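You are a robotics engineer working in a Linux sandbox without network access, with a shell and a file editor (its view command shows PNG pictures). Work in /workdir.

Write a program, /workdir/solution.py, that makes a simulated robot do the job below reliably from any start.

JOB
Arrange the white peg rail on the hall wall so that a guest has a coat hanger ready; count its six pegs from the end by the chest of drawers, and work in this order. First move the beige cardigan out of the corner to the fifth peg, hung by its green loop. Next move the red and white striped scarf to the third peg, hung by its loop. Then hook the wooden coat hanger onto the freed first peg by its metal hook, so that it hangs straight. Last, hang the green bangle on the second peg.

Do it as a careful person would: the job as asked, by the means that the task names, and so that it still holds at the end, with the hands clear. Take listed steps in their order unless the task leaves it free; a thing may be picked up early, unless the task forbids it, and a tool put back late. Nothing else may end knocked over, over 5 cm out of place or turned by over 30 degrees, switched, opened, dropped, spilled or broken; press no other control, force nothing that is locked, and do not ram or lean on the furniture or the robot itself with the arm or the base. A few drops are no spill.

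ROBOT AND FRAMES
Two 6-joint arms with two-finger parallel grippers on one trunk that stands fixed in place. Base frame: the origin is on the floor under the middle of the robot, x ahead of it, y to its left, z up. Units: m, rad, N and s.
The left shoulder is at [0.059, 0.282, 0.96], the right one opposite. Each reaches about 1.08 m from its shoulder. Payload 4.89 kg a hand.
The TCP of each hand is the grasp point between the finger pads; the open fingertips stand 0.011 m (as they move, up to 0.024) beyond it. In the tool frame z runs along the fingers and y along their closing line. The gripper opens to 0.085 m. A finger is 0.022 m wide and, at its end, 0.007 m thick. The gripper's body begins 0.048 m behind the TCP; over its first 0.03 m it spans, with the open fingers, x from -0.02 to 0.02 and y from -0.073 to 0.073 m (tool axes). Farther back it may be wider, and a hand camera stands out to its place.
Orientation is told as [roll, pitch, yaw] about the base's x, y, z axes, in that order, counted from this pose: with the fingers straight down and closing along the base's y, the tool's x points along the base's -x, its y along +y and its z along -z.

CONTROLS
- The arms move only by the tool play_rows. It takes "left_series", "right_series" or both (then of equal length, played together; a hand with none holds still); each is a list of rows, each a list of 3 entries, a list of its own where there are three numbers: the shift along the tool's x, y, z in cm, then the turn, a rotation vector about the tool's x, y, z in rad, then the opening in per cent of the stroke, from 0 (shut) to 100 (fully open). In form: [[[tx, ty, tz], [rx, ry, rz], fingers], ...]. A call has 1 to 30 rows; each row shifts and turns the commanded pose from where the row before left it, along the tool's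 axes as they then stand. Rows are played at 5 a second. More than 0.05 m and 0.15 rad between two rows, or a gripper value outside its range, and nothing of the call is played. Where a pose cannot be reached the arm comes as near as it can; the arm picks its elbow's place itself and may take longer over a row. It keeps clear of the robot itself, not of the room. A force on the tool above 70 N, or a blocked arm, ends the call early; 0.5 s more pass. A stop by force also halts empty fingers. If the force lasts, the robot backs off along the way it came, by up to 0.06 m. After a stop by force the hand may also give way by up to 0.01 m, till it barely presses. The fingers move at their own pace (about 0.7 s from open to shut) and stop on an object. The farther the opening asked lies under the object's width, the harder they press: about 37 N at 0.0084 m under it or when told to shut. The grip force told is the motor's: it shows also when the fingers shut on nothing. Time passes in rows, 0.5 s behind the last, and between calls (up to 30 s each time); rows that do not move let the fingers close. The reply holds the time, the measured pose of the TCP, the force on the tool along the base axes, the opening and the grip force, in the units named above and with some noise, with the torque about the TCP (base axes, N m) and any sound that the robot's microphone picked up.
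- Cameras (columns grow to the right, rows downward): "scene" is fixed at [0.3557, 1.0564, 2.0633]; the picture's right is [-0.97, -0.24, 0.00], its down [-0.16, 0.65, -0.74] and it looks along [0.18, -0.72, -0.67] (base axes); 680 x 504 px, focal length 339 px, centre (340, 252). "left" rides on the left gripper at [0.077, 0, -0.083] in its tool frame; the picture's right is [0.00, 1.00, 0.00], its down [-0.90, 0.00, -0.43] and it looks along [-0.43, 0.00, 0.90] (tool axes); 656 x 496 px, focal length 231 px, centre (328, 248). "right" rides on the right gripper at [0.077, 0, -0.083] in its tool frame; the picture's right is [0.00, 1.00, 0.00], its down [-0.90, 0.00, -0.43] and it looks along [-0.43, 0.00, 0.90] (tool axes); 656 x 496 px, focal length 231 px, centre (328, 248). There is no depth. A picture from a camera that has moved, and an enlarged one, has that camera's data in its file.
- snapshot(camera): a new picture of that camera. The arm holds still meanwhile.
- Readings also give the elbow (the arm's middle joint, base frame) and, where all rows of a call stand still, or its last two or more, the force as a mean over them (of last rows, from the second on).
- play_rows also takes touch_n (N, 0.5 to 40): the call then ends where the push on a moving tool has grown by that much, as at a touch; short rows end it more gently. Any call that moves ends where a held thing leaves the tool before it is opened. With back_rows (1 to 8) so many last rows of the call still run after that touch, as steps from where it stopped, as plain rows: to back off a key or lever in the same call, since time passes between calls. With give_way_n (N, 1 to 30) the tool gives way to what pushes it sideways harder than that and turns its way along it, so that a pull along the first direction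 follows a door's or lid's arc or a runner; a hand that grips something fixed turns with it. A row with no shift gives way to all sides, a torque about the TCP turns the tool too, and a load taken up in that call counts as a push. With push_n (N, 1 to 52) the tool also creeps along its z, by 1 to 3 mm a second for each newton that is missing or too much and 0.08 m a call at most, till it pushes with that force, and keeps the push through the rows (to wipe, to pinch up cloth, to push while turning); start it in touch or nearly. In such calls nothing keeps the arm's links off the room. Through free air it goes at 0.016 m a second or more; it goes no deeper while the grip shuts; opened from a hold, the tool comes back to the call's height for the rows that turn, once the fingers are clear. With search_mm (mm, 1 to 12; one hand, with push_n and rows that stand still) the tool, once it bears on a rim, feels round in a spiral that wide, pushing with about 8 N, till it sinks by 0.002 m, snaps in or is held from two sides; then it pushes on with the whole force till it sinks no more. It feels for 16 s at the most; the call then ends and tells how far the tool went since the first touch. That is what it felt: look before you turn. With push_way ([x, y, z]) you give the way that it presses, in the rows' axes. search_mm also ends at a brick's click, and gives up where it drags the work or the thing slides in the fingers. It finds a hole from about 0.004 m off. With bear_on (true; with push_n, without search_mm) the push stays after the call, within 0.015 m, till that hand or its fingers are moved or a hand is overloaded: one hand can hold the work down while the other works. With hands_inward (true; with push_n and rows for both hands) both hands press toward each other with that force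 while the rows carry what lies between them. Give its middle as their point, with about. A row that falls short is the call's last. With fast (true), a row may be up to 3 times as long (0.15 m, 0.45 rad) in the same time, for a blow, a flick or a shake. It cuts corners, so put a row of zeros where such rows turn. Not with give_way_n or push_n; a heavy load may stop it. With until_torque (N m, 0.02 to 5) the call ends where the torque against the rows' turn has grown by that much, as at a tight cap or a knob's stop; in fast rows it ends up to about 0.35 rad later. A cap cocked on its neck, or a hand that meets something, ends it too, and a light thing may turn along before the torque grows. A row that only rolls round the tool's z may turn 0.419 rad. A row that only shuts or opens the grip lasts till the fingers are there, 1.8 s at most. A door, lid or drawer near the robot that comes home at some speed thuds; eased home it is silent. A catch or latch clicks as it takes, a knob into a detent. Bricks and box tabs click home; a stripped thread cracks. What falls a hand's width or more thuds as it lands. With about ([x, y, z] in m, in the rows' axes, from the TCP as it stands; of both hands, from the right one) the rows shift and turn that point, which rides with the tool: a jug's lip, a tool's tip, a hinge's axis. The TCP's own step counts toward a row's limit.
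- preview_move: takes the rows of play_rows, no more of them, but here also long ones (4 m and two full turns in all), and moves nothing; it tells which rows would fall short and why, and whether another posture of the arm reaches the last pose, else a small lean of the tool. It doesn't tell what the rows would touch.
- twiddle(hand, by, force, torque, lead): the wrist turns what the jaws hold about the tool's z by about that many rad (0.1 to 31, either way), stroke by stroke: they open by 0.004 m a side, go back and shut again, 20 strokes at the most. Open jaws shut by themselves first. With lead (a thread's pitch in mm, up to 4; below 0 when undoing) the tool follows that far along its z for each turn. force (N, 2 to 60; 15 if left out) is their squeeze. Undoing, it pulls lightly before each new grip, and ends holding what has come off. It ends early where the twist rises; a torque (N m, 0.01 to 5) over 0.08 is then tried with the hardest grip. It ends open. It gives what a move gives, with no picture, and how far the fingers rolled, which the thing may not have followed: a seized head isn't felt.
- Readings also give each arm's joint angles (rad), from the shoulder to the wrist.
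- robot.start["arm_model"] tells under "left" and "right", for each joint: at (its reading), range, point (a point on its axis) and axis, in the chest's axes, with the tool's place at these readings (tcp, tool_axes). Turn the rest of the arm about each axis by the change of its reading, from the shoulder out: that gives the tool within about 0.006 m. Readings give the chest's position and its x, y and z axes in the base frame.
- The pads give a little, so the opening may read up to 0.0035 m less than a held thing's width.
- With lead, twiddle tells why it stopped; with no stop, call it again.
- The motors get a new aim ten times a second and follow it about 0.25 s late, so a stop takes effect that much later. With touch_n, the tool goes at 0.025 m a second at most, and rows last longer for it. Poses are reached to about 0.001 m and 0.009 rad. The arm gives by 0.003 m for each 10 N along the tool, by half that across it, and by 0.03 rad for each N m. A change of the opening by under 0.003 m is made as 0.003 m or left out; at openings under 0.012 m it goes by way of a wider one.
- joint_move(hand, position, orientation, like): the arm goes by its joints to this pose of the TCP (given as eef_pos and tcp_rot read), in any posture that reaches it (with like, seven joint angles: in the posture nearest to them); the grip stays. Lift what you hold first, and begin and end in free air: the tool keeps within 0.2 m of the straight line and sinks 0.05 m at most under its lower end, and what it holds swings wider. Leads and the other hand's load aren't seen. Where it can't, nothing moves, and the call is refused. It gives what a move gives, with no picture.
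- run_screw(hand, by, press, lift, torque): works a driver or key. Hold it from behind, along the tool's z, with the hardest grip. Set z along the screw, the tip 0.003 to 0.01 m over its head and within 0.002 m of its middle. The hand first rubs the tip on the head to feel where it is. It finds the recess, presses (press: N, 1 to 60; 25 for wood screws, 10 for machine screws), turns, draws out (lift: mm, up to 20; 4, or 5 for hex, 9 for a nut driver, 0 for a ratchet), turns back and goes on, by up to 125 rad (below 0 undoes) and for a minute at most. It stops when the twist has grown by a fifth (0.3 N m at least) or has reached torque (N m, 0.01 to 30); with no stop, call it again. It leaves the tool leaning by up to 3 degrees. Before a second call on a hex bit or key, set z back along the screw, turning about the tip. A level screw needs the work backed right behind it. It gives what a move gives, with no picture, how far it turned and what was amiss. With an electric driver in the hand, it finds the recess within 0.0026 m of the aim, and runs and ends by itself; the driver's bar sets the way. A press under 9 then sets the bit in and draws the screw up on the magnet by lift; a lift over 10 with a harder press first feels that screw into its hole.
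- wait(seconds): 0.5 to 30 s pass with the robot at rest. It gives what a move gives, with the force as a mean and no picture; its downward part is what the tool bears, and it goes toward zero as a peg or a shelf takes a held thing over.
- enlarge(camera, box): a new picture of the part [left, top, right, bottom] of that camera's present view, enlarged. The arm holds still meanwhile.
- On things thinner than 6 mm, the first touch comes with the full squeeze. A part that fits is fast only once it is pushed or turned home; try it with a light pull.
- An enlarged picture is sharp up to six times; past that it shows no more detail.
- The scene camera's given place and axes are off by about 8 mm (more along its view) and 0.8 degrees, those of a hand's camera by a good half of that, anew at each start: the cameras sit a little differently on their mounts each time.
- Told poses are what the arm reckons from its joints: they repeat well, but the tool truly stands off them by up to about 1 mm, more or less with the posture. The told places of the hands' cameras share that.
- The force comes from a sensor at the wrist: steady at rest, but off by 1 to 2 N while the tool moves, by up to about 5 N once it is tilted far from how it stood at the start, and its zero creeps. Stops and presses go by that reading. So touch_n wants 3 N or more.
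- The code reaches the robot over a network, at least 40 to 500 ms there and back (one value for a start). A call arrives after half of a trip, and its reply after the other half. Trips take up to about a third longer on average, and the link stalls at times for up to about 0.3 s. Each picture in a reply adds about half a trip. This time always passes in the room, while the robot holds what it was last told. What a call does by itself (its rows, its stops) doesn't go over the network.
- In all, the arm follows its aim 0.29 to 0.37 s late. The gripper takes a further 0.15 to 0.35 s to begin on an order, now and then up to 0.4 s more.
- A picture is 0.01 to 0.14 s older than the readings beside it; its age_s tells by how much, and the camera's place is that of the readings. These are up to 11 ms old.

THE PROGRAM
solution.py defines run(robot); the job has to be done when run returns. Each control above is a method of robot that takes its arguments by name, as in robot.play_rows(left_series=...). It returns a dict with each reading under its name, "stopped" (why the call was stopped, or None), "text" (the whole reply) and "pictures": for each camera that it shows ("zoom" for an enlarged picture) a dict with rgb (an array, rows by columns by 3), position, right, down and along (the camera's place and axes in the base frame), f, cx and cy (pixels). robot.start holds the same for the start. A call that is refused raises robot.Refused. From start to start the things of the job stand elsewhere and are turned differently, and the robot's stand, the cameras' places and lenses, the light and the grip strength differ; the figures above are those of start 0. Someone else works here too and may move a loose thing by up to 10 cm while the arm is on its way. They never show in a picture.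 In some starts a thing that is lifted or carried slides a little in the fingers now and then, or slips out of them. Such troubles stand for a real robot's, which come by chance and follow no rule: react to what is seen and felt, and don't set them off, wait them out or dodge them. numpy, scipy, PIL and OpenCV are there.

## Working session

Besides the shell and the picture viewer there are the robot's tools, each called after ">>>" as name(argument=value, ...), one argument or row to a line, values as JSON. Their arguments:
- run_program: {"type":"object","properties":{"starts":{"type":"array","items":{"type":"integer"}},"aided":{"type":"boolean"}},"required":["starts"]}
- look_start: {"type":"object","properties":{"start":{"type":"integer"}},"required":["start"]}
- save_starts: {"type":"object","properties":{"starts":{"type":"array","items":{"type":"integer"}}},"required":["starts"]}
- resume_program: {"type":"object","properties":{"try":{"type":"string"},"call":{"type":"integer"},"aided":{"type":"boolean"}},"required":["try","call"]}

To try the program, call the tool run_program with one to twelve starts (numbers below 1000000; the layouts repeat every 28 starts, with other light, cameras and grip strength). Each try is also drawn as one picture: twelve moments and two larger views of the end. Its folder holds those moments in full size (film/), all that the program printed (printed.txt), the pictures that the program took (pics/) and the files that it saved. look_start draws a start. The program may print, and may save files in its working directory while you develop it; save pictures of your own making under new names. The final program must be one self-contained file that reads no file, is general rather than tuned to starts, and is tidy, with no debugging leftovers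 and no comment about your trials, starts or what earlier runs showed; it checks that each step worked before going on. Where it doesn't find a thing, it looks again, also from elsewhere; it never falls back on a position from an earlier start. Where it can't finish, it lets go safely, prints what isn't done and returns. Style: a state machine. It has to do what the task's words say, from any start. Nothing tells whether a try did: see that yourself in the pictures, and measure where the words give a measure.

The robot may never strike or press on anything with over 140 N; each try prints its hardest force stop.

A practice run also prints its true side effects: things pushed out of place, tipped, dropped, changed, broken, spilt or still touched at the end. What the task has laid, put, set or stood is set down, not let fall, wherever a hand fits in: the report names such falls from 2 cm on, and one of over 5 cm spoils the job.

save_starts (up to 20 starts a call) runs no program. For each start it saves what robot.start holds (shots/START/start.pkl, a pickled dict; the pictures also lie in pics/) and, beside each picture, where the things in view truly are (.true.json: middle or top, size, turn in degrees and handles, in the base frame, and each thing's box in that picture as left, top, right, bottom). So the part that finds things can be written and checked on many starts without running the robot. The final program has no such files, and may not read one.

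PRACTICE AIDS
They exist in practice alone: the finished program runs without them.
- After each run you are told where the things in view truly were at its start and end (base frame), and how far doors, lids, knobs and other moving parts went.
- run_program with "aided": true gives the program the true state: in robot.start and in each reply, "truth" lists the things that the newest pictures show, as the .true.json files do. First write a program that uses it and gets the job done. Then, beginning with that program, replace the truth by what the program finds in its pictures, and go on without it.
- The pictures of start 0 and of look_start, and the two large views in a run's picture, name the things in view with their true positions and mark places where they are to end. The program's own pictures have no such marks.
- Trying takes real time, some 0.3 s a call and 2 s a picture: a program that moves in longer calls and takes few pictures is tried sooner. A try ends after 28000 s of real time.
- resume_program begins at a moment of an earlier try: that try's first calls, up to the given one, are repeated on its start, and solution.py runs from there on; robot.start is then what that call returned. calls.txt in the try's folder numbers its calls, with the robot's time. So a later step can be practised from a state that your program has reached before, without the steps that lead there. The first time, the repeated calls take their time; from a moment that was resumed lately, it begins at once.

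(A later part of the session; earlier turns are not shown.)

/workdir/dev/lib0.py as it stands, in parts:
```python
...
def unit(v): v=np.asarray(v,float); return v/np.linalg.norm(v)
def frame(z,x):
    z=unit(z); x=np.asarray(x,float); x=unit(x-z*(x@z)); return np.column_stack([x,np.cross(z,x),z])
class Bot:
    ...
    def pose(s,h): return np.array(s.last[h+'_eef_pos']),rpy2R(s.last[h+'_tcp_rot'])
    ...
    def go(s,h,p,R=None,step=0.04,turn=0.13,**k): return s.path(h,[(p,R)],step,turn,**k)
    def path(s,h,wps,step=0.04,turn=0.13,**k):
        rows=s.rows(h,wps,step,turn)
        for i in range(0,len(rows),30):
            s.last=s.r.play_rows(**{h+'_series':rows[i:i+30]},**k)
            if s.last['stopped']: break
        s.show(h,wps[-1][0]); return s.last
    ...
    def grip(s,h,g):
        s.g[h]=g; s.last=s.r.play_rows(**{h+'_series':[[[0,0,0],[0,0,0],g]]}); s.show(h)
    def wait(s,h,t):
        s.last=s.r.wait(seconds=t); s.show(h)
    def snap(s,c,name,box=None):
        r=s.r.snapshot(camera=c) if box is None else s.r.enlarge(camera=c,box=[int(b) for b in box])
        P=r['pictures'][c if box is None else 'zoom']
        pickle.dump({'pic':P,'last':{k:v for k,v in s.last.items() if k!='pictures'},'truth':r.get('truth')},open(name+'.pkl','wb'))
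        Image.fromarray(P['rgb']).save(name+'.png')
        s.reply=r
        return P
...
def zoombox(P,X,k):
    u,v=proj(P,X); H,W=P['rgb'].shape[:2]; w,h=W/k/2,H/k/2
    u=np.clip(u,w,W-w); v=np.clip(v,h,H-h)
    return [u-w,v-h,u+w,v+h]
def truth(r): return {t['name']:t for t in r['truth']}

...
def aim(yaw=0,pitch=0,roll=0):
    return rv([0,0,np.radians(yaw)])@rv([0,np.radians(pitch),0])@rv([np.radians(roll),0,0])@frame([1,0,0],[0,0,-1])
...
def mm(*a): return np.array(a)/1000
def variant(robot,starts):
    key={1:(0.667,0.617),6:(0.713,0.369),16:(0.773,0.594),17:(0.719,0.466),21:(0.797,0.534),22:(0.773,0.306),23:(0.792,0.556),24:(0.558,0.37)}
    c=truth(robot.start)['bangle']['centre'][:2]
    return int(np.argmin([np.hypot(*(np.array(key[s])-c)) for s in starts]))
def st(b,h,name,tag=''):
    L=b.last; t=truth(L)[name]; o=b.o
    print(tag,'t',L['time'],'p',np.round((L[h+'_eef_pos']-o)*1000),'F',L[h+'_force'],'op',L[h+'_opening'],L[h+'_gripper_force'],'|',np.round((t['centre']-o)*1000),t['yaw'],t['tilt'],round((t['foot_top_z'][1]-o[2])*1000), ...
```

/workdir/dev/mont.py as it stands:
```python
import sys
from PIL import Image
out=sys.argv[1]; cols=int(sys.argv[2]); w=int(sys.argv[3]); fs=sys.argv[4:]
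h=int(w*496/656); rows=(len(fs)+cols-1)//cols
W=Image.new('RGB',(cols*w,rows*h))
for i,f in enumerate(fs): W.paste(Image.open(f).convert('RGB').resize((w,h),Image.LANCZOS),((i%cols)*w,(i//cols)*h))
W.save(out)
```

View /workdir/pics/a.png

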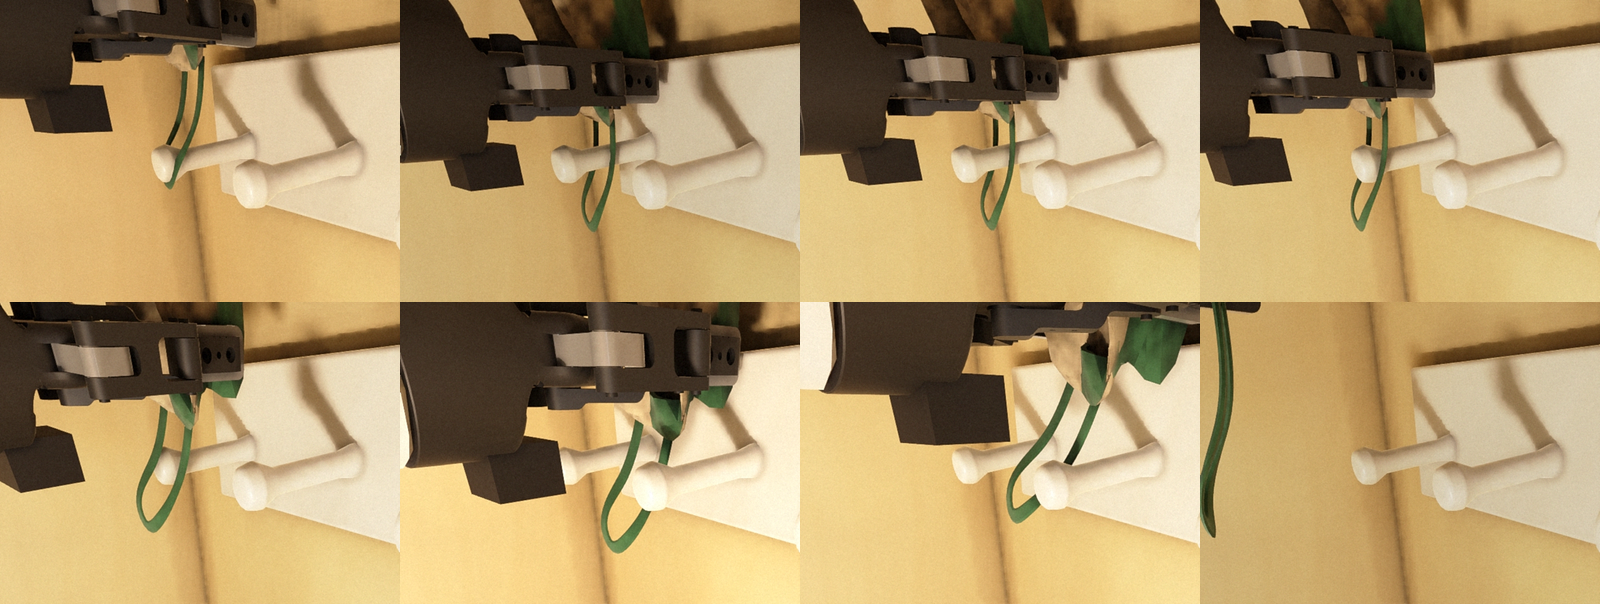

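```bash
cd /workdir && cat > dev/e6.py <<'E'
def run(robot):
    b=Bot(robot); T=truth(robot.start); v=variant(robot,[1,6,16])
    o=b.o=np.array(T['left peg rail hook']['top'])-[0,.0005+.625,0]
    b.show=lambda *a:None
    h='right'; R=aim(-10,[0,0,-12][v]); R2=aim(-10,[12,12,5][v]); n='cardigan'; z=R[:,2]
    Rl=frame([0.55,-0.8,0.25],[0,0,-1]); 
    b.path('left',[((0.52,0.08,1.6),aim(0)),((0.66,-0.12,1.62),Rl)])
    def look(name):
        P=b.snap('left','tmp') if not hasattr(b,'P') else b.P
        b.P=P; b.snap('left',name,zoombox(P,o+mm(-40,80,-30),2.5))
    g=o+mm([0,-10,-5][v],-4,-78)
    b.path(h,[((0.42,-0.36,1.3),aim(0,45)),(g-0.16*z,R)]); b.go(h,g-0.05*z,R); b.go(h,g,R,touch_n=8); st(b,h,n,'in')
    b.grip(h,0); st(b,h,n,'grip'); look('g0')
    b.go(h,g+mm(-14,0,4),R2,turn=.05,touch_n=12); st(b,h,n,'pitch'); look('g1')
    c=g+mm(-14,0,14)
    b.go(h,c,R2,touch_n=12); st(b,h,n,'up')
    for d in ((0,40,0),(0,-40,0),(0,0,40)):
        b.go(h,c+mm(*d),R2,step=.002,touch_n=4); st(b,h,n,'probe'); b.go(h,c,R2,step=.005)
    look('g2')
    b.go(h,c+mm(-70,0,5),R2,touch_n=8); st(b,h,n,'out'); look('g3')
    c5=c+mm(0,125,0)
    b.go(h,c5+mm(-70,0,5),R2,touch_n=8); st(b,h,n,'over'); look('g4'); b.snap(h,'own')
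    b.go(h,c5+mm(20,0,0),R2,touch_n=5); st(b,h,n,'on'); look('g5')
    p=b.pose(h)[0]
    b.go(h,p+mm(-3,0,-18),R2,touch_n=12); st(b,h,n,'down'); look('g6')
    b.grip(h,100); b.wait(h,.5); st(b,h,n,'open')
    b.go(h,b.pose(h)[0]-0.12*z,R2,touch_n=8); b.wait(h,2); st(b,h,n,'away'); look('g7')
E
sed -i 's/(L\[.stopped.\] or ..)\[25:70\])/"STOP" if L["stopped"] else "")/' dev/lib0.py; tail -2 dev/lib0.py; cat dev/lib0.py dev/e6.py > solution.py
```

```text
    L=b.last; t=truth(L)[name]; o=b.o
    print(tag,'t',L['time'],'p',np.round((L[h+'_eef_pos']-o)*1000),'F',L[h+'_force'],'op',L[h+'_opening'],L[h+'_gripper_force'],'|',np.round((t['centre']-o)*1000),t['yaw'],t['tilt'],round((t['foot_top_z'][1]-o[2])*1000),np.round((np.array(t.get('handles',[o])[0])-o)*1000),"STOP" if L["stopped"] else "")
```

>>> run_program(
  starts=[1,6,16],
  aided=true,
)

```text
start 1: the program ran to its end; ended at 67 s after 31 calls; force stops 0; side effects: cardigan on hook is still touched; picture: runs/016_start1/film.png
truly, at the start (base frame, m): cardigan middle [0.751, -0.51, 1.118], turned 86.0 degrees; fifth peg rail hook top [0.796, -0.357, 1.563], turned -90.0 degrees; scarf middle [0.783, 0.132, 1.116], turned -90.0 degrees; third peg rail hook top [0.796, -0.107, 1.563], turned -90.0 degrees; wooden hanger middle [0.489, 0.52, 0.807], turned 90.0 degrees; left peg rail hook top [0.796, 0.143, 1.563], turned -90.0 degrees; bangle middle [0.667, 0.617, 0.806], turned -21.0 degrees; second peg rail hook top [0.796, 0.018, 1.563], turned -90.0 degrees
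truly, at the end (base frame, m): cardigan middle [0.604, -0.351, 1.114], turned 83.0 degrees; fifth peg rail hook top [0.796, -0.357, 1.563], turned -90.0 degrees; scarf middle [0.783, 0.132, 1.116], turned -90.0 degrees; third peg rail hook top [0.796, -0.107, 1.563], turned -90.0 degrees; wooden hanger middle [0.489, 0.52, 0.807], turned 90.0 degrees; left peg rail hook top [0.796, 0.143, 1.563], turned -90.0 degrees; bangle middle [0.667, 0.617, 0.806], turned -21.0 degrees; second peg rail hook top [0.796, 0.018, 1.563], turned -90.0 degrees
in t 15.4 p [  1.  -5. -79.] F [-0.4, 1.2, -2.8] op 0.0852 0.1 | [ -45.  -28. -445.] 86.0 93 15 [  8.  -6. -65.] 
grip t 17.6 p [  1.  -4. -78.] F [-0.2, 1.0, -2.7] op 0.0775 27.7 | [ -45.  -28. -445.] 85.0 92 15 [  9.  -7. -65.] 
pitch t 20.9 p [-14.  -4. -75.] F [-0.1, 1.0, -6.2] op 0.0773 26.5 | [ -68.  -35. -443.] 84.0 92 17 [ -8.  -6. -62.] 
up t 23.1 p [-14.  -6. -66.] F [-2.9, -3.5, -13.0] op 0.0773 26.5 | [ -63.  -31. -433.] 84.0 92 27 [ -8.  -8. -53.] 
probe t 24.5 p [-14.  -7. -65.] F [-1.4, -1.5, -8.2] op 0.0773 26.7 | [ -61.  -34. -432.] 84.0 92 28 [ -7.  -9. -52.] STOP
probe t 30.4 p [-14. -38. -61.] F [-0.1, 1.4, -6.8] op 0.0773 26.7 | [ -64.  -72. -428.] 85.0 93 32 [ -7. -40. -48.] 
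probe t 34.3 p [-15.  -6. -63.] F [-1.4, -2.7, -5.3] op 0.0773 26.8 | [ -61.  -35. -430.] 84.0 92 29 [ -8.  -8. -50.] STOP
out t 39.8 p [-83.  -0. -60.] F [0.5, 1.0, -6.2] op 0.0763 24.7 | [-135.  -25. -427.] 83.0 93 32 [-76.  -2. -48.] 
over t 46.3 p [-85. 121. -59.] F [-0.2, 0.6, -6.4] op 0.0763 24.8 | [-133.   99. -426.] 83.0 93 33 [-78. 119. -47.] 
on t 51.7 p [-16. 120. -62.] F [-0.8, -1.8, -6.7] op 0.0763 24.5 | [ -61.   96. -429.] 83.0 92 30 [-10. 117. -50.] STOP
down t 54.1 p [-20. 121. -80.] F [0.0, 1.1, -5.8] op 0.0763 25.2 | [ -69.   97. -448.] 83.0 92 12 [-13. 119. -68.] 
open t 57.7 p [-19. 121. -81.] F [-0.1, 0.7, -5.7] op 0.0852 0.0 | [ -75.  111. -449.] 83.0 95 10 [-13. 119. -72.] 
away t 66.3 p [-137.  142.  -81.] F [0.0, 1.3, -6.5] op 0.0852 0.0 | [-192.  131. -449.] 83.0 96 10 [-131.  140.  -73.]

start 6: the program ran to its end; ended at 67 s after 31 calls; force stops 0; side effects: none; picture: runs/016_start6/film.png
truly, at the start (base frame, m): cardigan middle [0.751, -0.51, 1.118], turned 86.0 degrees; fifth peg rail hook top [0.796, -0.357, 1.563], turned -90.0 degrees; scarf middle [0.783, 0.132, 1.116], turned -90.0 degrees; third peg rail hook top [0.796, -0.107, 1.563], turned -90.0 degrees; wooden hanger middle [0.571, 0.572, 0.807], turned -1.0 degrees; left peg rail hook top [0.796, 0.143, 1.563], turned -90.0 degrees; bangle middle [0.713, 0.369, 0.806], turned -125.0 degrees; second peg rail hook top [0.796, 0.018, 1.563], turned -90.0 degrees
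truly, at the end (base frame, m): cardigan middle [0.75, -0.385, 1.119], turned 84.0 degrees; fifth peg rail hook top [0.796, -0.357, 1.563], turned -90.0 degrees; scarf middle [0.783, 0.132, 1.116], turned -90.0 degrees; third peg rail hook top [0.796, -0.107, 1.563], turned -90.0 degrees; wooden hanger middle [0.571, 0.572, 0.807], turned -1.0 degrees; left peg rail hook top [0.796, 0.143, 1.563], turned -90.0 degrees; bangle middle [0.713, 0.369, 0.806], turned -125.0 degrees; second peg rail hook top [0.796, 0.018, 1.563], turned -90.0 degrees
in t 13.9 p [-10.  -4. -78.] F [-1.7, -3.1, 0.4] op 0.0853 0.0 | [ -45.  -28. -445.] 86.0 93 15 [  8.  -6. -65.] 
grip t 16.2 p [-10.  -3. -77.] F [-1.5, -2.2, 1.1] op 0.076 43.8 | [ -45.  -29. -445.] 85.0 92 15 [  9.  -8. -65.] 
pitch t 19.2 p [-25.  -5. -76.] F [-1.3, -3.0, -1.1] op 0.076 43.4 | [ -73.  -31. -442.] 84.0 97 18 [ -5. -10. -66.] 
up t 21.2 p [-23.  -4. -63.] F [-1.7, -2.6, -4.0] op 0.076 43.5 | [ -64.  -29. -429.] 84.0 96 30 [ -4.  -8. -53.] 
probe t 22.9 p [-23.  -1. -63.] F [-1.9, -4.0, -4.0] op 0.076 43.4 | [ -64.  -25. -429.] 84.0 96 30 [ -4.  -6. -53.] STOP
probe t 29.0 p [-22. -38. -65.] F [-1.6, -2.5, -3.3] op 0.076 42.8 | [ -61.  -64. -432.] 85.0 96 27 [ -3. -42. -55.] 
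probe t 34.7 p [-24.  -7. -44.] F [-1.5, -2.2, -3.9] op 0.076 42.9 | [ -61.  -32. -411.] 84.0 94 48 [ -5. -11. -33.] STOP
out t 40.7 p [-94.  -4. -60.] F [-1.0, -2.7, -3.5] op 0.076 43.4 | [-133.  -29. -428.] 84.0 93 32 [-75.  -8. -49.] 
over t 47.1 p [-94. 121. -59.] F [-2.2, -3.1, -3.3] op 0.076 43.4 | [-129.   99. -427.] 84.0 92 32 [-76. 117. -48.] 
on t 52.7 p [ -4. 120. -65.] F [-2.2, -2.3, -3.4] op 0.076 43.3 | [ -46.   93. -434.] 84.0 92 26 [ 14. 116. -54.] 
down t 55.2 p [ -6. 120. -77.] F [-2.3, -2.3, -2.3] op 0.076 43.1 | [ -46.   97. -444.] 84.0 94 15 [ 12. 116. -66.] STOP
open t 58.5 p [ -6. 120. -77.] F [-2.1, -2.5, 0.4] op 0.0848 0.0 | [ -46.   97. -444.] 84.0 93 15 [ 12. 116. -66.] 
away t 67.0 p [-124.  142.  -77.] F [-1.2, -3.0, 1.2] op 0.0848 0.0 | [ -46.   97. -444.] 84.0 93 15 [ 12. 116. -66.]

start 16: the program ran to its end; ended at 65 s after 31 calls; force stops 0; side effects: boots tipped; cardigan on hook on the floor; boots was pushed out of place; cardigan on hook is still touched; cardigan on hook does not stay where it was left; picture: runs/016_start16/film.png
truly, at the start (base frame, m): cardigan middle [0.751, -0.51, 1.118], turned 86.0 degrees; fifth peg rail hook top [0.796, -0.357, 1.563], turned -90.0 degrees; scarf middle [0.783, 0.132, 1.116], turned -90.0 degrees; third peg rail hook top [0.796, -0.107, 1.563], turned -90.0 degrees; wooden hanger middle [0.545, 0.641, 0.807], turned 80.0 degrees; left peg rail hook top [0.796, 0.143, 1.563], turned -90.0 degrees; bangle middle [0.773, 0.594, 0.806], turned -87.0 degrees; second peg rail hook top [0.796, 0.018, 1.563], turned -90.0 degrees
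truly, at the end (base frame, m): cardigan middle [0.395, -0.388, 0.124], turned 35.0 degrees; fifth peg rail hook top [0.796, -0.357, 1.563], turned -90.0 degrees; scarf middle [0.783, 0.132, 1.116], turned -90.0 degrees; third peg rail hook top [0.796, -0.107, 1.563], turned -90.0 degrees; wooden hanger middle [0.545, 0.641, 0.807], turned 80.0 degrees; left peg rail hook top [0.796, 0.143, 1.563], turned -90.0 degrees; bangle middle [0.773, 0.594, 0.806], turned -87.0 degrees; second peg rail hook top [0.796, 0.018, 1.563], turned -90.0 degrees
in t 13.8 p [ -6.  -4. -77.] F [0.3, -1.0, -1.1] op 0.0851 0.0 | [ -45.  -28. -445.] 86.0 93 15 [  8.  -6. -65.] 
grip t 16.8 p [ -5.  -3. -77.] F [-0.8, -1.1, 1.2] op 0.0771 39.6 | [ -45.  -28. -445.] 85.0 92 15 [  9.  -8. -65.] 
pitch t 20.0 p [-19.  -4. -76.] F [0.9, 0.2, -4.5] op 0.0768 38.2 | [ -62.  -37. -444.] 84.0 93 15 [ -6.  -7. -65.] 
up t 21.7 p [-18.  -5. -64.] F [1.1, -2.5, -7.8] op 0.0768 37.6 | [ -55.  -37. -434.] 83.0 90 25 [ -7.  -8. -52.] 
probe t 23.1 p [-18.  -5. -63.] F [0.9, -2.6, -6.3] op 0.0768 37.7 | [ -55.  -35. -434.] 83.0 89 25 [ -7.  -8. -51.] STOP
probe t 28.9 p [-18. -33. -62.] F [0.2, -0.8, -4.0] op 0.0768 37.8 | [ -52.  -68. -434.] 83.0 88 25 [ -8. -35. -50.] 
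probe t 34.7 p [-18.  -9. -41.] F [1.0, -1.4, -5.2] op 0.0768 37.7 | [ -52.  -41. -414.] 82.0 86 45 [ -9. -11. -29.] STOP
out t 40.5 p [-88.  -4. -60.] F [1.0, -0.9, -4.5] op 0.0768 37.8 | [-126.  -37. -433.] 82.0 86 26 [-78.  -7. -47.] 
over t 46.7 p [-89. 121. -59.] F [0.4, -0.8, -5.1] op 0.0768 37.6 | [-123.   90. -432.] 82.0 86 27 [-79. 119. -46.] 
on t 51.5 p [-21. 121. -63.] F [0.6, -0.7, -4.6] op 0.0764 37.6 | [ -55.   89. -436.] 82.0 86 23 [-11. 118. -50.] STOP
down t 53.4 p [-24. 121. -81.] F [0.7, -0.3, -4.5] op 0.0764 37.6 | [ -58.   89. -454.] 82.0 86 5 [-14. 119. -69.] 
open t 56.5 p [-24. 121. -81.] F [1.1, -0.1, -0.2] op 0.0851 0.2 | [ -384.    91. -1429.] 71.0 74 -1224 [ -609.   333. -1413.] 
away t 64.8 p [-139.  142. -106.] F [0.9, -1.1, 0.0] op 0.0851 0.2 | [ -401.    94. -1439.] 35.0 43 -1241 [ -667.   314. -1418.]
```

```bash
cd /workdir && cut -c1-110 runs/016_start6/calls.txt | tail -14; python dev/mont.py pics/a.png 3 520 runs/016_start6/g{1,4,5,7}.png runs/016_start6/own.png runs/016_start1/g5.png
```

```text
18 40.7 s play_rows
19 40.9 s enlarge
20 47.1 s play_rows
21 47.4 s enlarge
22 47.9 s snapshot
23 52.7 s play_rows
24 53.0 s enlarge
25 55.2 s play_rows
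26 55.5 s enlarge
27 57.3 s play_rows
28 58.5 s wait
29 64.2 s play_rows
30 67.0 s wait
31 67.2 s enlarge
```

View /workdir/pics/a.png

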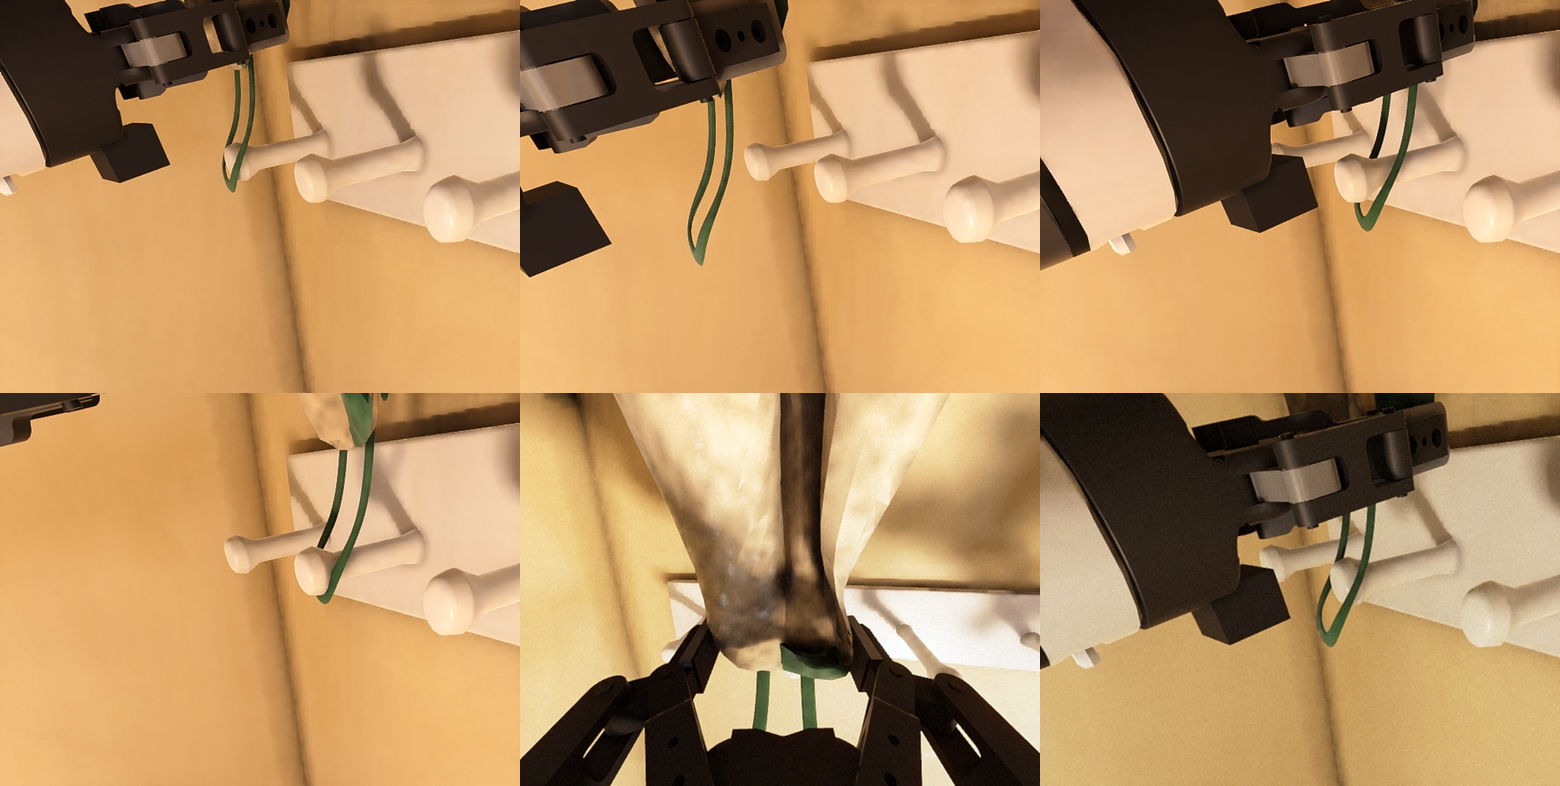

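```bash
cd /workdir && cat > dev/e7.py <<'E'
def run(robot):
    b=Bot(robot); o=b.o=np.array([.796,.1425-.5,1.563])
    b.show=lambda *a:None
    h='right'; n='cardigan'; b.wait(h,.5); b.g[h]=0
    R=aim(-10,24)
    b.go(h,o+mm(-4,120,-68),R,turn=.05); st(b,h,n,'pitched')
    def F():
        b.last=robot.play_rows(right_series=[[[0,0,0],[0,0,0],0]]*3); return np.array(b.last['right_force'])
    def probe(c,d,R):
        b.go(h,c,R,step=.004); f0=F()
        for k in range(2,46,2):
            b.go(h,c+np.array(d)*k/1000,R); f=F()-f0
            if np.linalg.norm(f)>1.2: break
        t=truth(b.last)[n]
        print(d,np.round((b.pose(h)[0]-o)*1000),np.round(f,1),t['yaw'],t['tilt'],round((t['foot_top_z'][1]-o[2])*1000),np.round((np.array(t['handles'][0])-o)*1000))
        b.go(h,c,R,step=.004)
    for z in (-76,-70,-64,-58,-52):
        for s in (1,-1): probe(o+mm(-4,-4,z),(0,s,0),R)
    probe(o+mm(-4,-4,-64),(0,0,1),R); probe(o+mm(-4,-4,-70),(0,0,-1),R)
    for z in (-74,-70,-66,-62,-58,-54): probe(o+mm(-4,-4,z),(-1,0,0),R)
E
sed -i 's/o+mm(-4,120,-68)/o+mm(-4,-4,-68)/' dev/e7.py
sed -i "s/s.r=robot; s.last=robot.start; s.g=.*/s.r=robot; s.last=robot.start if 'left_opening' in robot.start else robot.wait(seconds=.5); s.g={h:0. if s.last[h+'_gripper_force']>5 else min(100.,s.last[h+'_opening']\/0.00084) for h in('left','right')}; s.n=0/" dev/lib0.py
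cat dev/lib0.py dev/e7.py > solution.py
```

```text
(no output)
```

>>> resume_program(
  try="016_start6",
  call=23,
  aided=true,
)

```text
start 6: the program ran to its end; ended at 579 s after 396 calls; force stops 0; side effects: cardigan on hook is still touched; picture: runs/017_start6/film.png
truly, at the start (base frame, m): cardigan middle [0.751, -0.51, 1.118], turned 86.0 degrees; fifth peg rail hook top [0.796, -0.357, 1.563], turned -90.0 degrees; scarf middle [0.783, 0.132, 1.116], turned -90.0 degrees; third peg rail hook top [0.796, -0.107, 1.563], turned -90.0 degrees; wooden hanger middle [0.571, 0.572, 0.807], turned -1.0 degrees; left peg rail hook top [0.796, 0.143, 1.563], turned -90.0 degrees; bangle middle [0.713, 0.369, 0.806], turned -125.0 degrees; second peg rail hook top [0.796, 0.018, 1.563], turned -90.0 degrees
truly, at the end (base frame, m): cardigan middle [0.745, -0.379, 1.142], turned 81.0 degrees; fifth peg rail hook top [0.796, -0.357, 1.563], turned -90.0 degrees; scarf middle [0.783, 0.132, 1.116], turned -90.0 degrees; third peg rail hook top [0.796, -0.107, 1.563], turned -90.0 degrees; wooden hanger middle [0.571, 0.572, 0.807], turned -1.0 degrees; left peg rail hook top [0.796, 0.143, 1.563], turned -90.0 degrees; bangle middle [0.713, 0.369, 0.806], turned -125.0 degrees; second peg rail hook top [0.796, 0.018, 1.563], turned -90.0 degrees
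pitched t 55.9 p [ -4.  -4. -68.] F [-1.6, -2.2, -3.6] op 0.076 43.0 | [ -56.  -28. -435.] 83.0 97 24 [ 14.  -7. -59.] 
(0, 1, 0) [ -4.   6. -76.] [ 1.  -0.8  2.1] 84.0 97 16 [ 13.   3. -67.]
(0, -1, 0) [ -5. -19. -75.] [1.4 1.7 0.5] 83.0 96 17 [ 13. -22. -66.]
(0, 1, 0) [ -4.  11. -70.] [ 0.5 -2.1  0.4] 84.0 96 22 [ 13.   8. -61.]
(0, -1, 0) [ -4. -24. -70.] [1.9 4.5 1.5] 83.0 97 22 [ 14. -27. -61.]
(0, 1, 0) [ -4.  -0. -64.] [-0.7 -1.6  0.3] 83.0 96 27 [ 13.  -3. -55.]
(0, -1, 0) [ -4. -27. -64.] [1.2 3.1 0.4] 83.0 97 28 [ 13. -30. -55.]
(0, 1, 0) [ -4.  -1. -58.] [-0.6 -3.1 -0.1] 83.0 96 34 [ 13.  -4. -49.]
(0, -1, 0) [ -4. -25. -58.] [ 0.2  2.9 -0.4] 83.0 97 34 [ 13. -29. -49.]
(0, 1, 0) [ -3.  -3. -53.] [ 1.  -2.5 -1.1] 82.0 99 40 [ 15.  -7. -45.]
(0, -1, 0) [ -6.  -5. -51.] [-2.4  2.3  2.9] 83.0 100 42 [ 13.  -9. -43.]
(0, 0, 1) [ -4.  -4. -57.] [ 0.4  0.9 -0.7] 83.0 99 35 [ 14.  -7. -49.]
(0, 0, -1) [ -4.  -4. -79.] [ 0.7 -0.1  3.4] 82.0 96 12 [ 13.  -7. -71.]
(-1, 0, 0) [-48.  -4. -73.] [ 0.5  0.3 -0.3] 82.0 96 18 [-30.  -7. -65.]
(-1, 0, 0) [-48.  -4. -71.] [ 1.   0.4 -0.2] 82.0 96 21 [-30.  -7. -62.]
(-1, 0, 0) [-48.  -4. -67.] [0.5 0.4 0.1] 82.0 96 25 [-31.  -7. -58.]
(-1, 0, 0) [-42.  -4. -62.] [0.7 0.5 0.9] 82.0 96 29 [-25.  -7. -53.]
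(-1, 0, 0) [-20.  -4. -58.] [ 0.7 -0.9  0.4] 82.0 96 33 [ -3.  -8. -50.]
(-1, 0, 0) [-20.  -4. -54.] [0.3 0.  1.2] 82.0 96 37 [ -2.  -7. -46.]
```

```bash
cd /workdir && grep tip runs/014_start1/printed.txt | cut -c1-100; python dev/mont.py pics/a.png 3 520 runs/012_start1/scarf?.png runs/014_start1/a.png runs/005_start1/plz0.png
```

```text
-52 -29 tip x 6 d [0. 0. 0. 0. 0.] from [-53.   6. -82. -90. 103.]
-44 -29 tip x 0 d [ 2.  2. -1.  1.  1.] from [-53.   6. -82. -90. 103.]
-36 -29 tip x -6 d [ 2.  1. -1.  0.  0.] from [-51.   8. -83. -89. 104.]
-28 -29 tip x -18 d [ 4.  1. -1.  1.  0.] from [-49.   8. -84. -89. 104.]
-20 -29 tip x -24 d [3. 0. 0. 0. 1.] from [-46.   8. -85. -88. 104.]
-10 -29 tip x -21 d [ 4.  0. -1.  1.  0.] from [-44.   8. -85. -88. 105.]
0 -29 tip x -9 d [ 5. -1.  0.  1.  0.] from [-40.   8. -86. -87. 105.]
10 -29 tip x -12 d [ 4.  1. -1. -1.  0.] from [-36.   8. -86. -86. 105.]
20 -29 tip x -12 d [2. 0. 0. 0. 0.] from [-33.   8. -87. -88. 105.]
28 -29 tip x -6 d [ 2. -1.  0. -1.  0.] from [-32.   8. -87. -88. 105.]
36 -29 tip x 6 d [ 2.  3.  0. -1. -1.] from [-30.   6. -87. -89. 105.]
44 -29 tip x 6 d [0. 0. 0. 0. 0.] from [-28.  10. -87. -90. 104.]
40 0 tip x 6 d [0. 0. 0. 0. 0.] from [-28.  10. -87. -90. 104.]
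32 0 tip x 6 d [0. 0. 0. 0. 0.] from [-28.  10. -87. -90. 104.]
22 0 tip x 6 d [0. 0. 0. 0. 0.] from [-28.  10. -87. -90. 104.]
-22 0 tip x 6 d [0. 0. 0. 0. 0.] from [-28.  10. -87. -90. 104.]
-32 0 tip x 6 d [0. 0. 0. 0. 0.] from [-28.  10. -87. -90. 104.]
-40 0 tip x 6 d [0. 0. 0. 0. 0.] from [-28.  10. -87. -90. 104.]
```

View /workdir/pics/a.png

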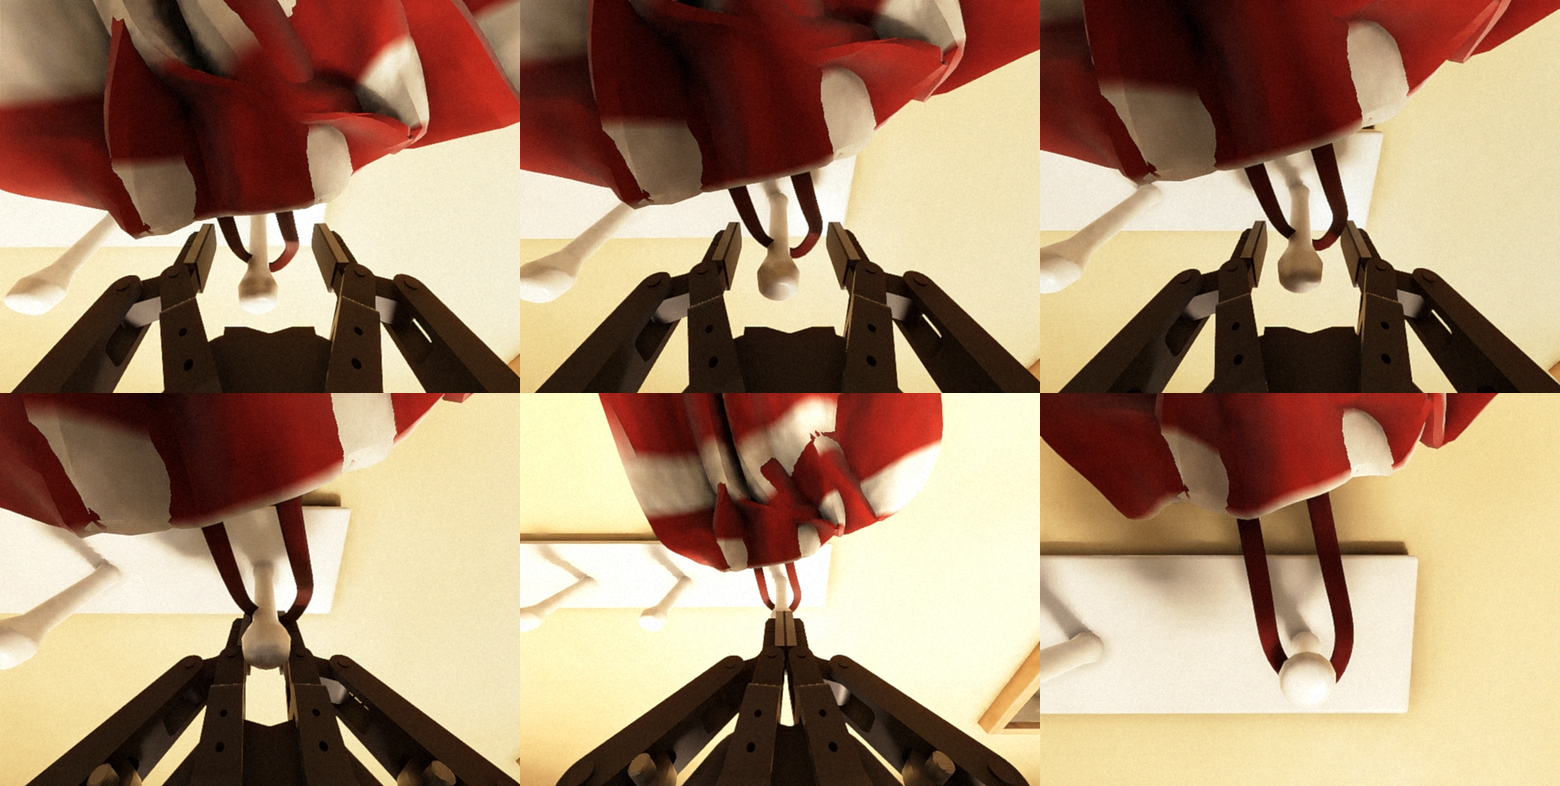

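```bash
cd /workdir && for r in 007 008 009; do echo == $r; sed -n '/^def run/,$p' runs/${r}_start1/solution.py | cut -c1-170 | head -14; grep -v '^ *truth' runs/${r}_start1/printed.txt | cut -c1-130 | head -8; done
```

```text
== 007
def run(robot):
    b=Bot(robot); T=truth(robot.start)
    p1=np.array(T['left peg rail hook']['top'])
    peg=[p1+[0,-0.125*i,0] for i in range(6)]
    H=frame([1,0,0],[0,0,-1])
    b.path('left',[([0.5,0.35,1.4],H),campose(p1+[-0.07,0.28,-0.12],frame([1,-0.9,0],[0,0,-1]))]); b.wait('left',.5)
    P=b.snap('left','a'); b.snap('left','az',zoombox(P,p1+[0,0,-0.05],3))
    b.go('left',[0.5,0.4,1.4],H)
    U=frame([1,0,0],[0,0.3,1])
    b.path('right',[([0.42,-0.33,1.3],None),([0.55,-0.25,1.4],H),([0.58,-0.25,1.4],U)])
    b.go('right',*campose(peg[5]+[-0.06,0.26,-0.08],frame([1,-1,0],[0.2,0.2,1]))); b.wait('right',.5)
    P=b.snap('right','b'); b.snap('right','bz',zoombox(P,peg[5]+[0,0,-0.05],3))
    b.path('right',[([0.68,-0.25,1.36],U),campose(p1+[-0.05,-0.35,-0.15],frame([1,1,0],[-0.2,0.2,1]))]); b.wait('right',.5)
    P=b.snap('right','c'); b.snap('right','cz',zoombox(P,p1+[0,0,-0.1],2))
== 008
def run(robot):
    b=Bot(robot); T=truth(robot.start)
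    p1=np.array(T['left peg rail hook']['top'])-[0,.0005,0]
    peg=[p1+[0,-0.125*i,0] for i in range(6)]; o=b.o=peg[5]
    R=aim(-10); h='right'
    b.path(h,[([0.42,-0.36,1.3],None),(o+mm(-150,25,-42),R)]); b.verbose=True
    b.grip(h,60); b.go(h,o+mm(-70,10,-42),R);b.wait(h,.5)
    b.go(h,o+mm(-18,1.5,-42),R,touch_n=5); b.wait(h,.5)
    P=b.snap(h,'a'); tr(b,'cardigan')
    b.grip(h,0); b.wait(h,.5); P=b.snap(h,'b'); tr(b,'cardigan')
    b.go(h,o+mm(-18,1.5,-35),R,step=0.002); b.wait(h,.5); P=b.snap(h,'c'); tr(b,'cardigan')
    for x in (-24,-30,-36,-50):
        b.go(h,o+mm(x,1.5,-35),R,step=0.002,touch_n=5); b.wait(h,.5)
    P=b.snap(h,'d'); tr(b,'cardigan')
r at [-150.4   24.6  -42.8] F [0.2, 1.4, -2.3] M [0.0, -0.33, -0.11] op 0.0511 0.1  
r at [-70.2  10.6 -41.6] F [-0.2, 1.4, -2.9] M [-0.02, -0.42, -0.08] op 0.0511 0.2  
r at [-70.3  10.7 -41.6] F [-0.1, 1.5, -2.7] M [-0.01, -0.4, -0.09] op 0.0511 0.0  
r at [-50.5   7.5 -41.4] F [0.9, 2.1, -2.8] M [-0.02, -0.42, -0.07] op 0.0511 0.6 stopped in row 2 (right hand): the force on the 
r at [-50.6   7.4 -41.5] F [0.6, 2.3, -2.2] M [0.0, -0.42, -0.09] op 0.0511 0.6  
r at [-50.6  15.2 -39.3] F [2.8, 17.7, 0.9] M [-0.63, -0.39, 0.48] op 0.0144 27.7  
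r at [-50.6  15.2 -39.2] F [2.8, 17.9, 1.0] M [-0.64, -0.4, 0.44] op 0.0144 28.6  
r at [-28.6   7.9 -28.1] F [-16.5, 30.9, 5.6] M [-0.3, -0.32, 0.51] op 0.012 27.4  
== 009
def run(robot):
    b=Bot(robot); T=truth(robot.start)
    p1=np.array(T['left peg rail hook']['top'])-[0,.0005,0]
    peg=[p1+[0,-0.125*i,0] for i in range(6)]; o=b.o=peg[5]
    R=aim(-10); h='right'; g=o+mm(0,-4,-78); z=R[:,2]
    b.path(h,[([0.42,-0.36,1.3],None),(g-z*0.15,R),(g-z*0.08,R)]); b.verbose=True
    for d in (0.05,0.025,0):
        b.go(h,g-z*d,R,touch_n=4); b.snap(h,'a'); tr(b,'cardigan')
        if b.last['stopped']: break
    b.grip(h,0); P=b.snap(h,'b'); tr(b,'cardigan')
    b.go(h,b.pose(h)[0]+mm(0,0,12),R,step=0.003); b.wait(h,.5); P=b.snap(h,'c'); tr(b,'cardigan')
    b.verbose=False;o=b.o=peg[0]
    R=aim(-10); h='left'; g=o+mm(-50,0,-80); z=R[:,2]
    b.path(h,[(g-z*0.2,R),(g-z*0.08,R)]); b.verbose=True
r at [-49.1   4.5 -78.2] F [-0.6, 1.3, -2.6] M [-0.03, -0.37, -0.06] op 0.0852 0.1  
r at [-24.6   0.4 -77.5] F [-0.6, 1.3, -2.4] M [-0.02, -0.35, -0.05] op 0.0852 0.0  
r at [  0.  -4. -78.] F [-0.3, 1.4, -2.7] M [-0.02, -0.4, -0.1] op 0.0852 0.0  
r at [ -0.5  -3.8 -77.8] F [-0.5, 1.2, 0.0] M [-0.01, -0.32, -0.06] op 0.0775 27.7  
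r at [  0.8  -4.2 -66.6] F [0.0, 1.0, -6.9] M [0.03, -0.49, -0.05] op 0.0773 27.1  
r at [  0.7  -4.2 -66.5] F [-0.2, 1.1, -6.7] M [0.03, -0.45, -0.06] op 0.0773 27.0  
l at [-98.    8.8 -79.3] F [-3.5, 1.8, 1.3] M [-0.03, 0.27, -0.1] op 0.0852 0.1  
l at [-74.8   4.4 -80.4] F [-2.8, 1.7, 1.3] M [-0.01, 0.29, -0.1] op 0.0852 0.1  
```

```bash
cd /workdir && cut -c1-150 runs/009_start1/printed.txt | tail -12; cat > dev/e8.py <<'E'
def run(robot):
    b=Bot(robot); T=truth(robot.start)
    o=b.o=np.array(T['left peg rail hook']['top'])-[0,.0005,0]
    b.show=lambda *a:None
    h='left'; n='scarf'; R=aim(0,0); z=R[:,2]
    g=o+mm(-16,0,-24)
    b.path(h,[(g-0.16*z,R)]); b.go(h,g-0.06*z,R); b.go(h,g,R,touch_n=8); st(b,h,n,'in')
    b.grip(h,0); st(b,h,n,'grip'); b.snap(h,'a')
    def F():
        b.last=robot.play_rows(left_series=[[[0,0,0],[0,0,0],0]]*2); return np.array(b.last['left_force'])
    def probe(c,d,R):
        b.go(h,c,R,step=.004); f0=F()
        for k in range(2,46,2):
            b.go(h,c+np.array(d)*k/1000,R); f=F()-f0
            if np.linalg.norm(f)>1.3: break
        t=truth(b.last)[n]
        print(d,np.round((b.pose(h)[0]-o)*1000),np.round(f,1),b.last['left_opening'],t['yaw'],t['tilt'],round((t['foot_top_z'][1]-o[2])*1000),np.round((np.array(t['handles'][0])-o)*1000))
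        b.go(h,c,R,step=.004)
    for z in (3,8,13):
        for s in (1,-1): probe(g+mm(0,0,z),(0,s,0),R)
    for y in (0,-8,8): probe(g+mm(0,y,9),(0,0,1),R)
    for z in (6,12,18): probe(g+mm(0,0,z),(-1,0,0),R)
E
cat dev/lib0.py dev/e8.py > solution.py
```

```text
   truth cardigan [ -44.  -32. -439.] 84.0 86 [0.664, 1.584] [[  7.  -5. -53.]]
l at [-98.    8.8 -79.3] F [-3.5, 1.8, 1.3] M [-0.03, 0.27, -0.1] op 0.0852 0.1  
   truth scarf [ -13.  -10. -447.] -90.0 103 [0.663, 1.569] [[-53.   6. -82.]]
l at [-74.8   4.4 -80.4] F [-2.8, 1.7, 1.3] M [-0.01, 0.29, -0.1] op 0.0852 0.1  
   truth scarf [  -7.   -8. -448.] -92.0 105 [0.662, 1.568] [[-44.   8. -84.]]
l at [-50.1   0.1 -80.6] F [-3.2, 1.7, 1.1] M [-0.03, 0.26, -0.05] op 0.0852 0.0  
   truth scarf [  -4.   -9. -451.] -94.0 107 [0.66, 1.565] [[-20.  10. -89.]]
l at [-51.3   0.6 -80. ] F [-5.2, 3.4, 2.4] M [-0.01, 0.37, -0.03] op 0.0 21.2  
   truth scarf [   0.  -37. -449.] -91.0 105 [0.66, 1.568] [[-14. -12. -86.]]
l at [-51.    0.5 -65.8] F [-7.0, 3.6, -0.7] M [-0.03, 0.28, -0.09] op 0.0 20.9  
l at [-51.    0.6 -65.7] F [-7.0, 3.5, -0.3] M [-0.03, 0.28, -0.07] op 0.0 21.4  
   truth scarf [  -7.  -33. -447.] -91.0 95 [0.663, 1.568] [[-17. -11. -78.]]
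```

>>> run_program(
  starts=[6],
  aided=true,
)

```text
start 6: the program ran to its end; ended at 386 s after 311 calls; force stops 0; side effects: scarf on hook is still touched; picture: runs/018_start6/film.png
truly, at the start (base frame, m): cardigan middle [0.751, -0.51, 1.118], turned 86.0 degrees; fifth peg rail hook top [0.796, -0.357, 1.563], turned -90.0 degrees; scarf middle [0.783, 0.132, 1.116], turned -90.0 degrees; third peg rail hook top [0.796, -0.107, 1.563], turned -90.0 degrees; wooden hanger middle [0.571, 0.572, 0.807], turned -1.0 degrees; left peg rail hook top [0.796, 0.143, 1.563], turned -90.0 degrees; bangle middle [0.713, 0.369, 0.806], turned -125.0 degrees; second peg rail hook top [0.796, 0.018, 1.563], turned -90.0 degrees
truly, at the end (base frame, m): cardigan middle [0.751, -0.51, 1.118], turned 86.0 degrees; fifth peg rail hook top [0.796, -0.357, 1.563], turned -90.0 degrees; scarf middle [0.788, 0.137, 1.133], turned -90.0 degrees; third peg rail hook top [0.796, -0.107, 1.563], turned -90.0 degrees; wooden hanger middle [0.571, 0.572, 0.807], turned -1.0 degrees; left peg rail hook top [0.796, 0.143, 1.563], turned -90.0 degrees; bangle middle [0.713, 0.369, 0.806], turned -125.0 degrees; second peg rail hook top [0.796, 0.018, 1.563], turned -90.0 degrees
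in t 8.3 p [-16.  -0. -24.] F [1.1, 0.1, 0.5] op 0.0853 0.1 | [ -13.  -10. -447.] -90.0 103 6 [-53.   6. -82.] 
grip t 10.6 p [-15.  -0. -24.] F [0.7, 0.4, 0.0] op 0.0684 43.2 | [ -14.   -9. -447.] -90.0 103 5 [-53.   7. -82.] 
(0, 1, 0) [-16.  13. -20.] [ 0.5 -3.7  2.6] 0.0684 -90.0 103 9 [-53.  21. -78.]
(0, -1, 0) [-16. -14. -21.] [0.3 1.  0.8] 0.0684 -90.0 103 9 [-53.  -7. -79.]
(0, 1, 0) [-16.  20. -16.] [0.  0.1 1.8] 0.0684 -90.0 104 14 [-53.  27. -74.]
(0, -1, 0) [-15. -17. -16.] [0.1 2.8 1.4] 0.068 -91.0 104 13 [-52.  -9. -75.]
(0, 1, 0) [-16.  22. -12.] [-0.3 -2.3  0.2] 0.068 -90.0 104 18 [-52.  30. -70.]
(0, -1, 0) [-16. -21. -11.] [0.6 3.  1. ] 0.068 -90.0 104 18 [-52. -13. -70.]
(0, 0, 1) [-16.   0.   5.] [ 0.6  2.4 -2.4] 0.068 -90.0 103 34 [-53.   8. -54.]
(0, 0, 1) [-16.  -8.  -5.] [ 0.5  0.2 -3.3] 0.068 -90.0 104 23 [-52.  -1. -65.]
(0, 0, 1) [-15.   8.  14.] [-0.2 -1.4 -3.4] 0.068 -90.0 104 43 [-51.  16. -45.]
(-1, 0, 0) [-28.   1. -18.] [0.5 0.3 1.3] 0.0677 -90.0 104 11 [-64.   9. -77.]
(-1, 0, 0) [-59.   1. -12.] [0.1 0.  0.1] 0.0677 -90.0 104 17 [-96.   9. -71.]
(-1, 0, 0) [-60.   0.  -6.] [-0.1  0.  -0.1] 0.0677 -90.0 105 22 [-96.   9. -66.]
```

```bash
cd /workdir && cat >> dev/lib0.py <<'E'

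def posture(h,p,R):
    s=1 if h=='left' else -1; b=np.array([.06,.42*s,.96]); z=R[:,2]; W=np.asarray(p)-.242*z; v=W-b
    phi=np.arctan2(v[1],v[0])+np.arcsin(np.clip(s*.134/np.hypot(*v[:2]),-1,1)); n=np.array([-np.sin(phi),np.cos(phi),0])
    c=np.cross(z,n); a=unit(c); V=W-.1*a; D=np.linalg.norm(V-b+s*.134*n)
    return dict(stretch=D,roll=np.degrees(np.arctan2(np.cross(-a,R[:,0])@z,-a@R[:,0])),sing=np.linalg.norm(c),V=V,W=W,n=n,U=V+s*.127*n)
E
python - <<'E'
import sys; sys.path.insert(0,'dev')
from lib0 import *
o=np.array([.896,.0425,1.563])
for yaw in (10,15,20,25,30):
    print(yaw,[round(posture('right',o+mm(-7,-30,-22)-.016*aim(yaw,p)[:,2],aim(yaw,p))['stretch'],3) for p in (5,0,-5,-10,-15,-20)])
E
cat > dev/e9.py <<'E'
def run(robot):
    b=Bot(robot); T=truth(robot.start)
    o=b.o=np.array(T['left peg rail hook']['top'])-[0,.0005,0]
    b.show=lambda *a:None
    h='right'; n='scarf'; R=aim(19,-8,10); z=R[:,2]
    b.path('left',[((0.52,0.3,1.6),aim(0)),(o+mm(-200,170,40),aim(-35,10))])
    def look(name,y=0):
        P=b.snap('left','tmp') if not hasattr(b,'P') else b.P
        b.P=P; b.snap('left',name,zoombox(P,o+mm(-30,y,-30),2.5))
    g=o+mm(-7,-30,-22)-.015*z
    b.g[h]=22
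    b.path(h,[((0.42,-0.36,1.3),aim(0,45)),(g-0.16*z,R)]); b.go(h,g-0.07*z,R); b.go(h,g,R,touch_n=5); st(b,h,n,'in'); look('g0')
    b.grip(h,0); st(b,h,n,'grip'); b.snap(h,'g1'); print(b.last['right_joint angles'])
    b.go(h,g+mm(-10,3,17),R,touch_n=8); st(b,h,n,'up'); look('g2')
    b.go(h,g+mm(-75,3,19),R,touch_n=5); st(b,h,n,'out'); look('g3')
    R3=aim(19,-8,10); g3=g+mm(0,-250,0)
    b.go(h,g3+mm(-75,3,19),R3,step=.015); b.wait(h,3); st(b,h,n,'over'); b.snap(h,'g4')
    b.go(h,g3+mm(0,3,16),R3,touch_n=5); st(b,h,n,'on'); look('g5',-250)
    b.go(h,g3+mm(0,0,0),R3,touch_n=5); st(b,h,n,'down')
    b.grip(h,22); st(b,h,n,'open')
    b.go(h,g3-.09*z,R3,touch_n=5); b.wait(h,1); st(b,h,n,'away'); look('g6',-250); b.snap(h,'g7')
E
cat dev/lib0.py dev/e9.py > solution.py
```

```text
10 [np.float64(0.84), np.float64(0.833), np.float64(0.829), np.float64(0.827), np.float64(0.828), np.float64(0.832)]
15 [np.float64(0.834), np.float64(0.827), np.float64(0.822), np.float64(0.82), np.float64(0.821), np.float64(0.825)]
20 [np.float64(0.83), np.float64(0.822), np.float64(0.817), np.float64(0.816), np.float64(0.816), np.float64(0.82)]
25 [np.float64(0.827), np.float64(0.82), np.float64(0.815), np.float64(0.813), np.float64(0.814), np.float64(0.818)]
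30 [np.float64(0.827), np.float64(0.82), np.float64(0.815), np.float64(0.814), np.float64(0.815), np.float64(0.819)]
```

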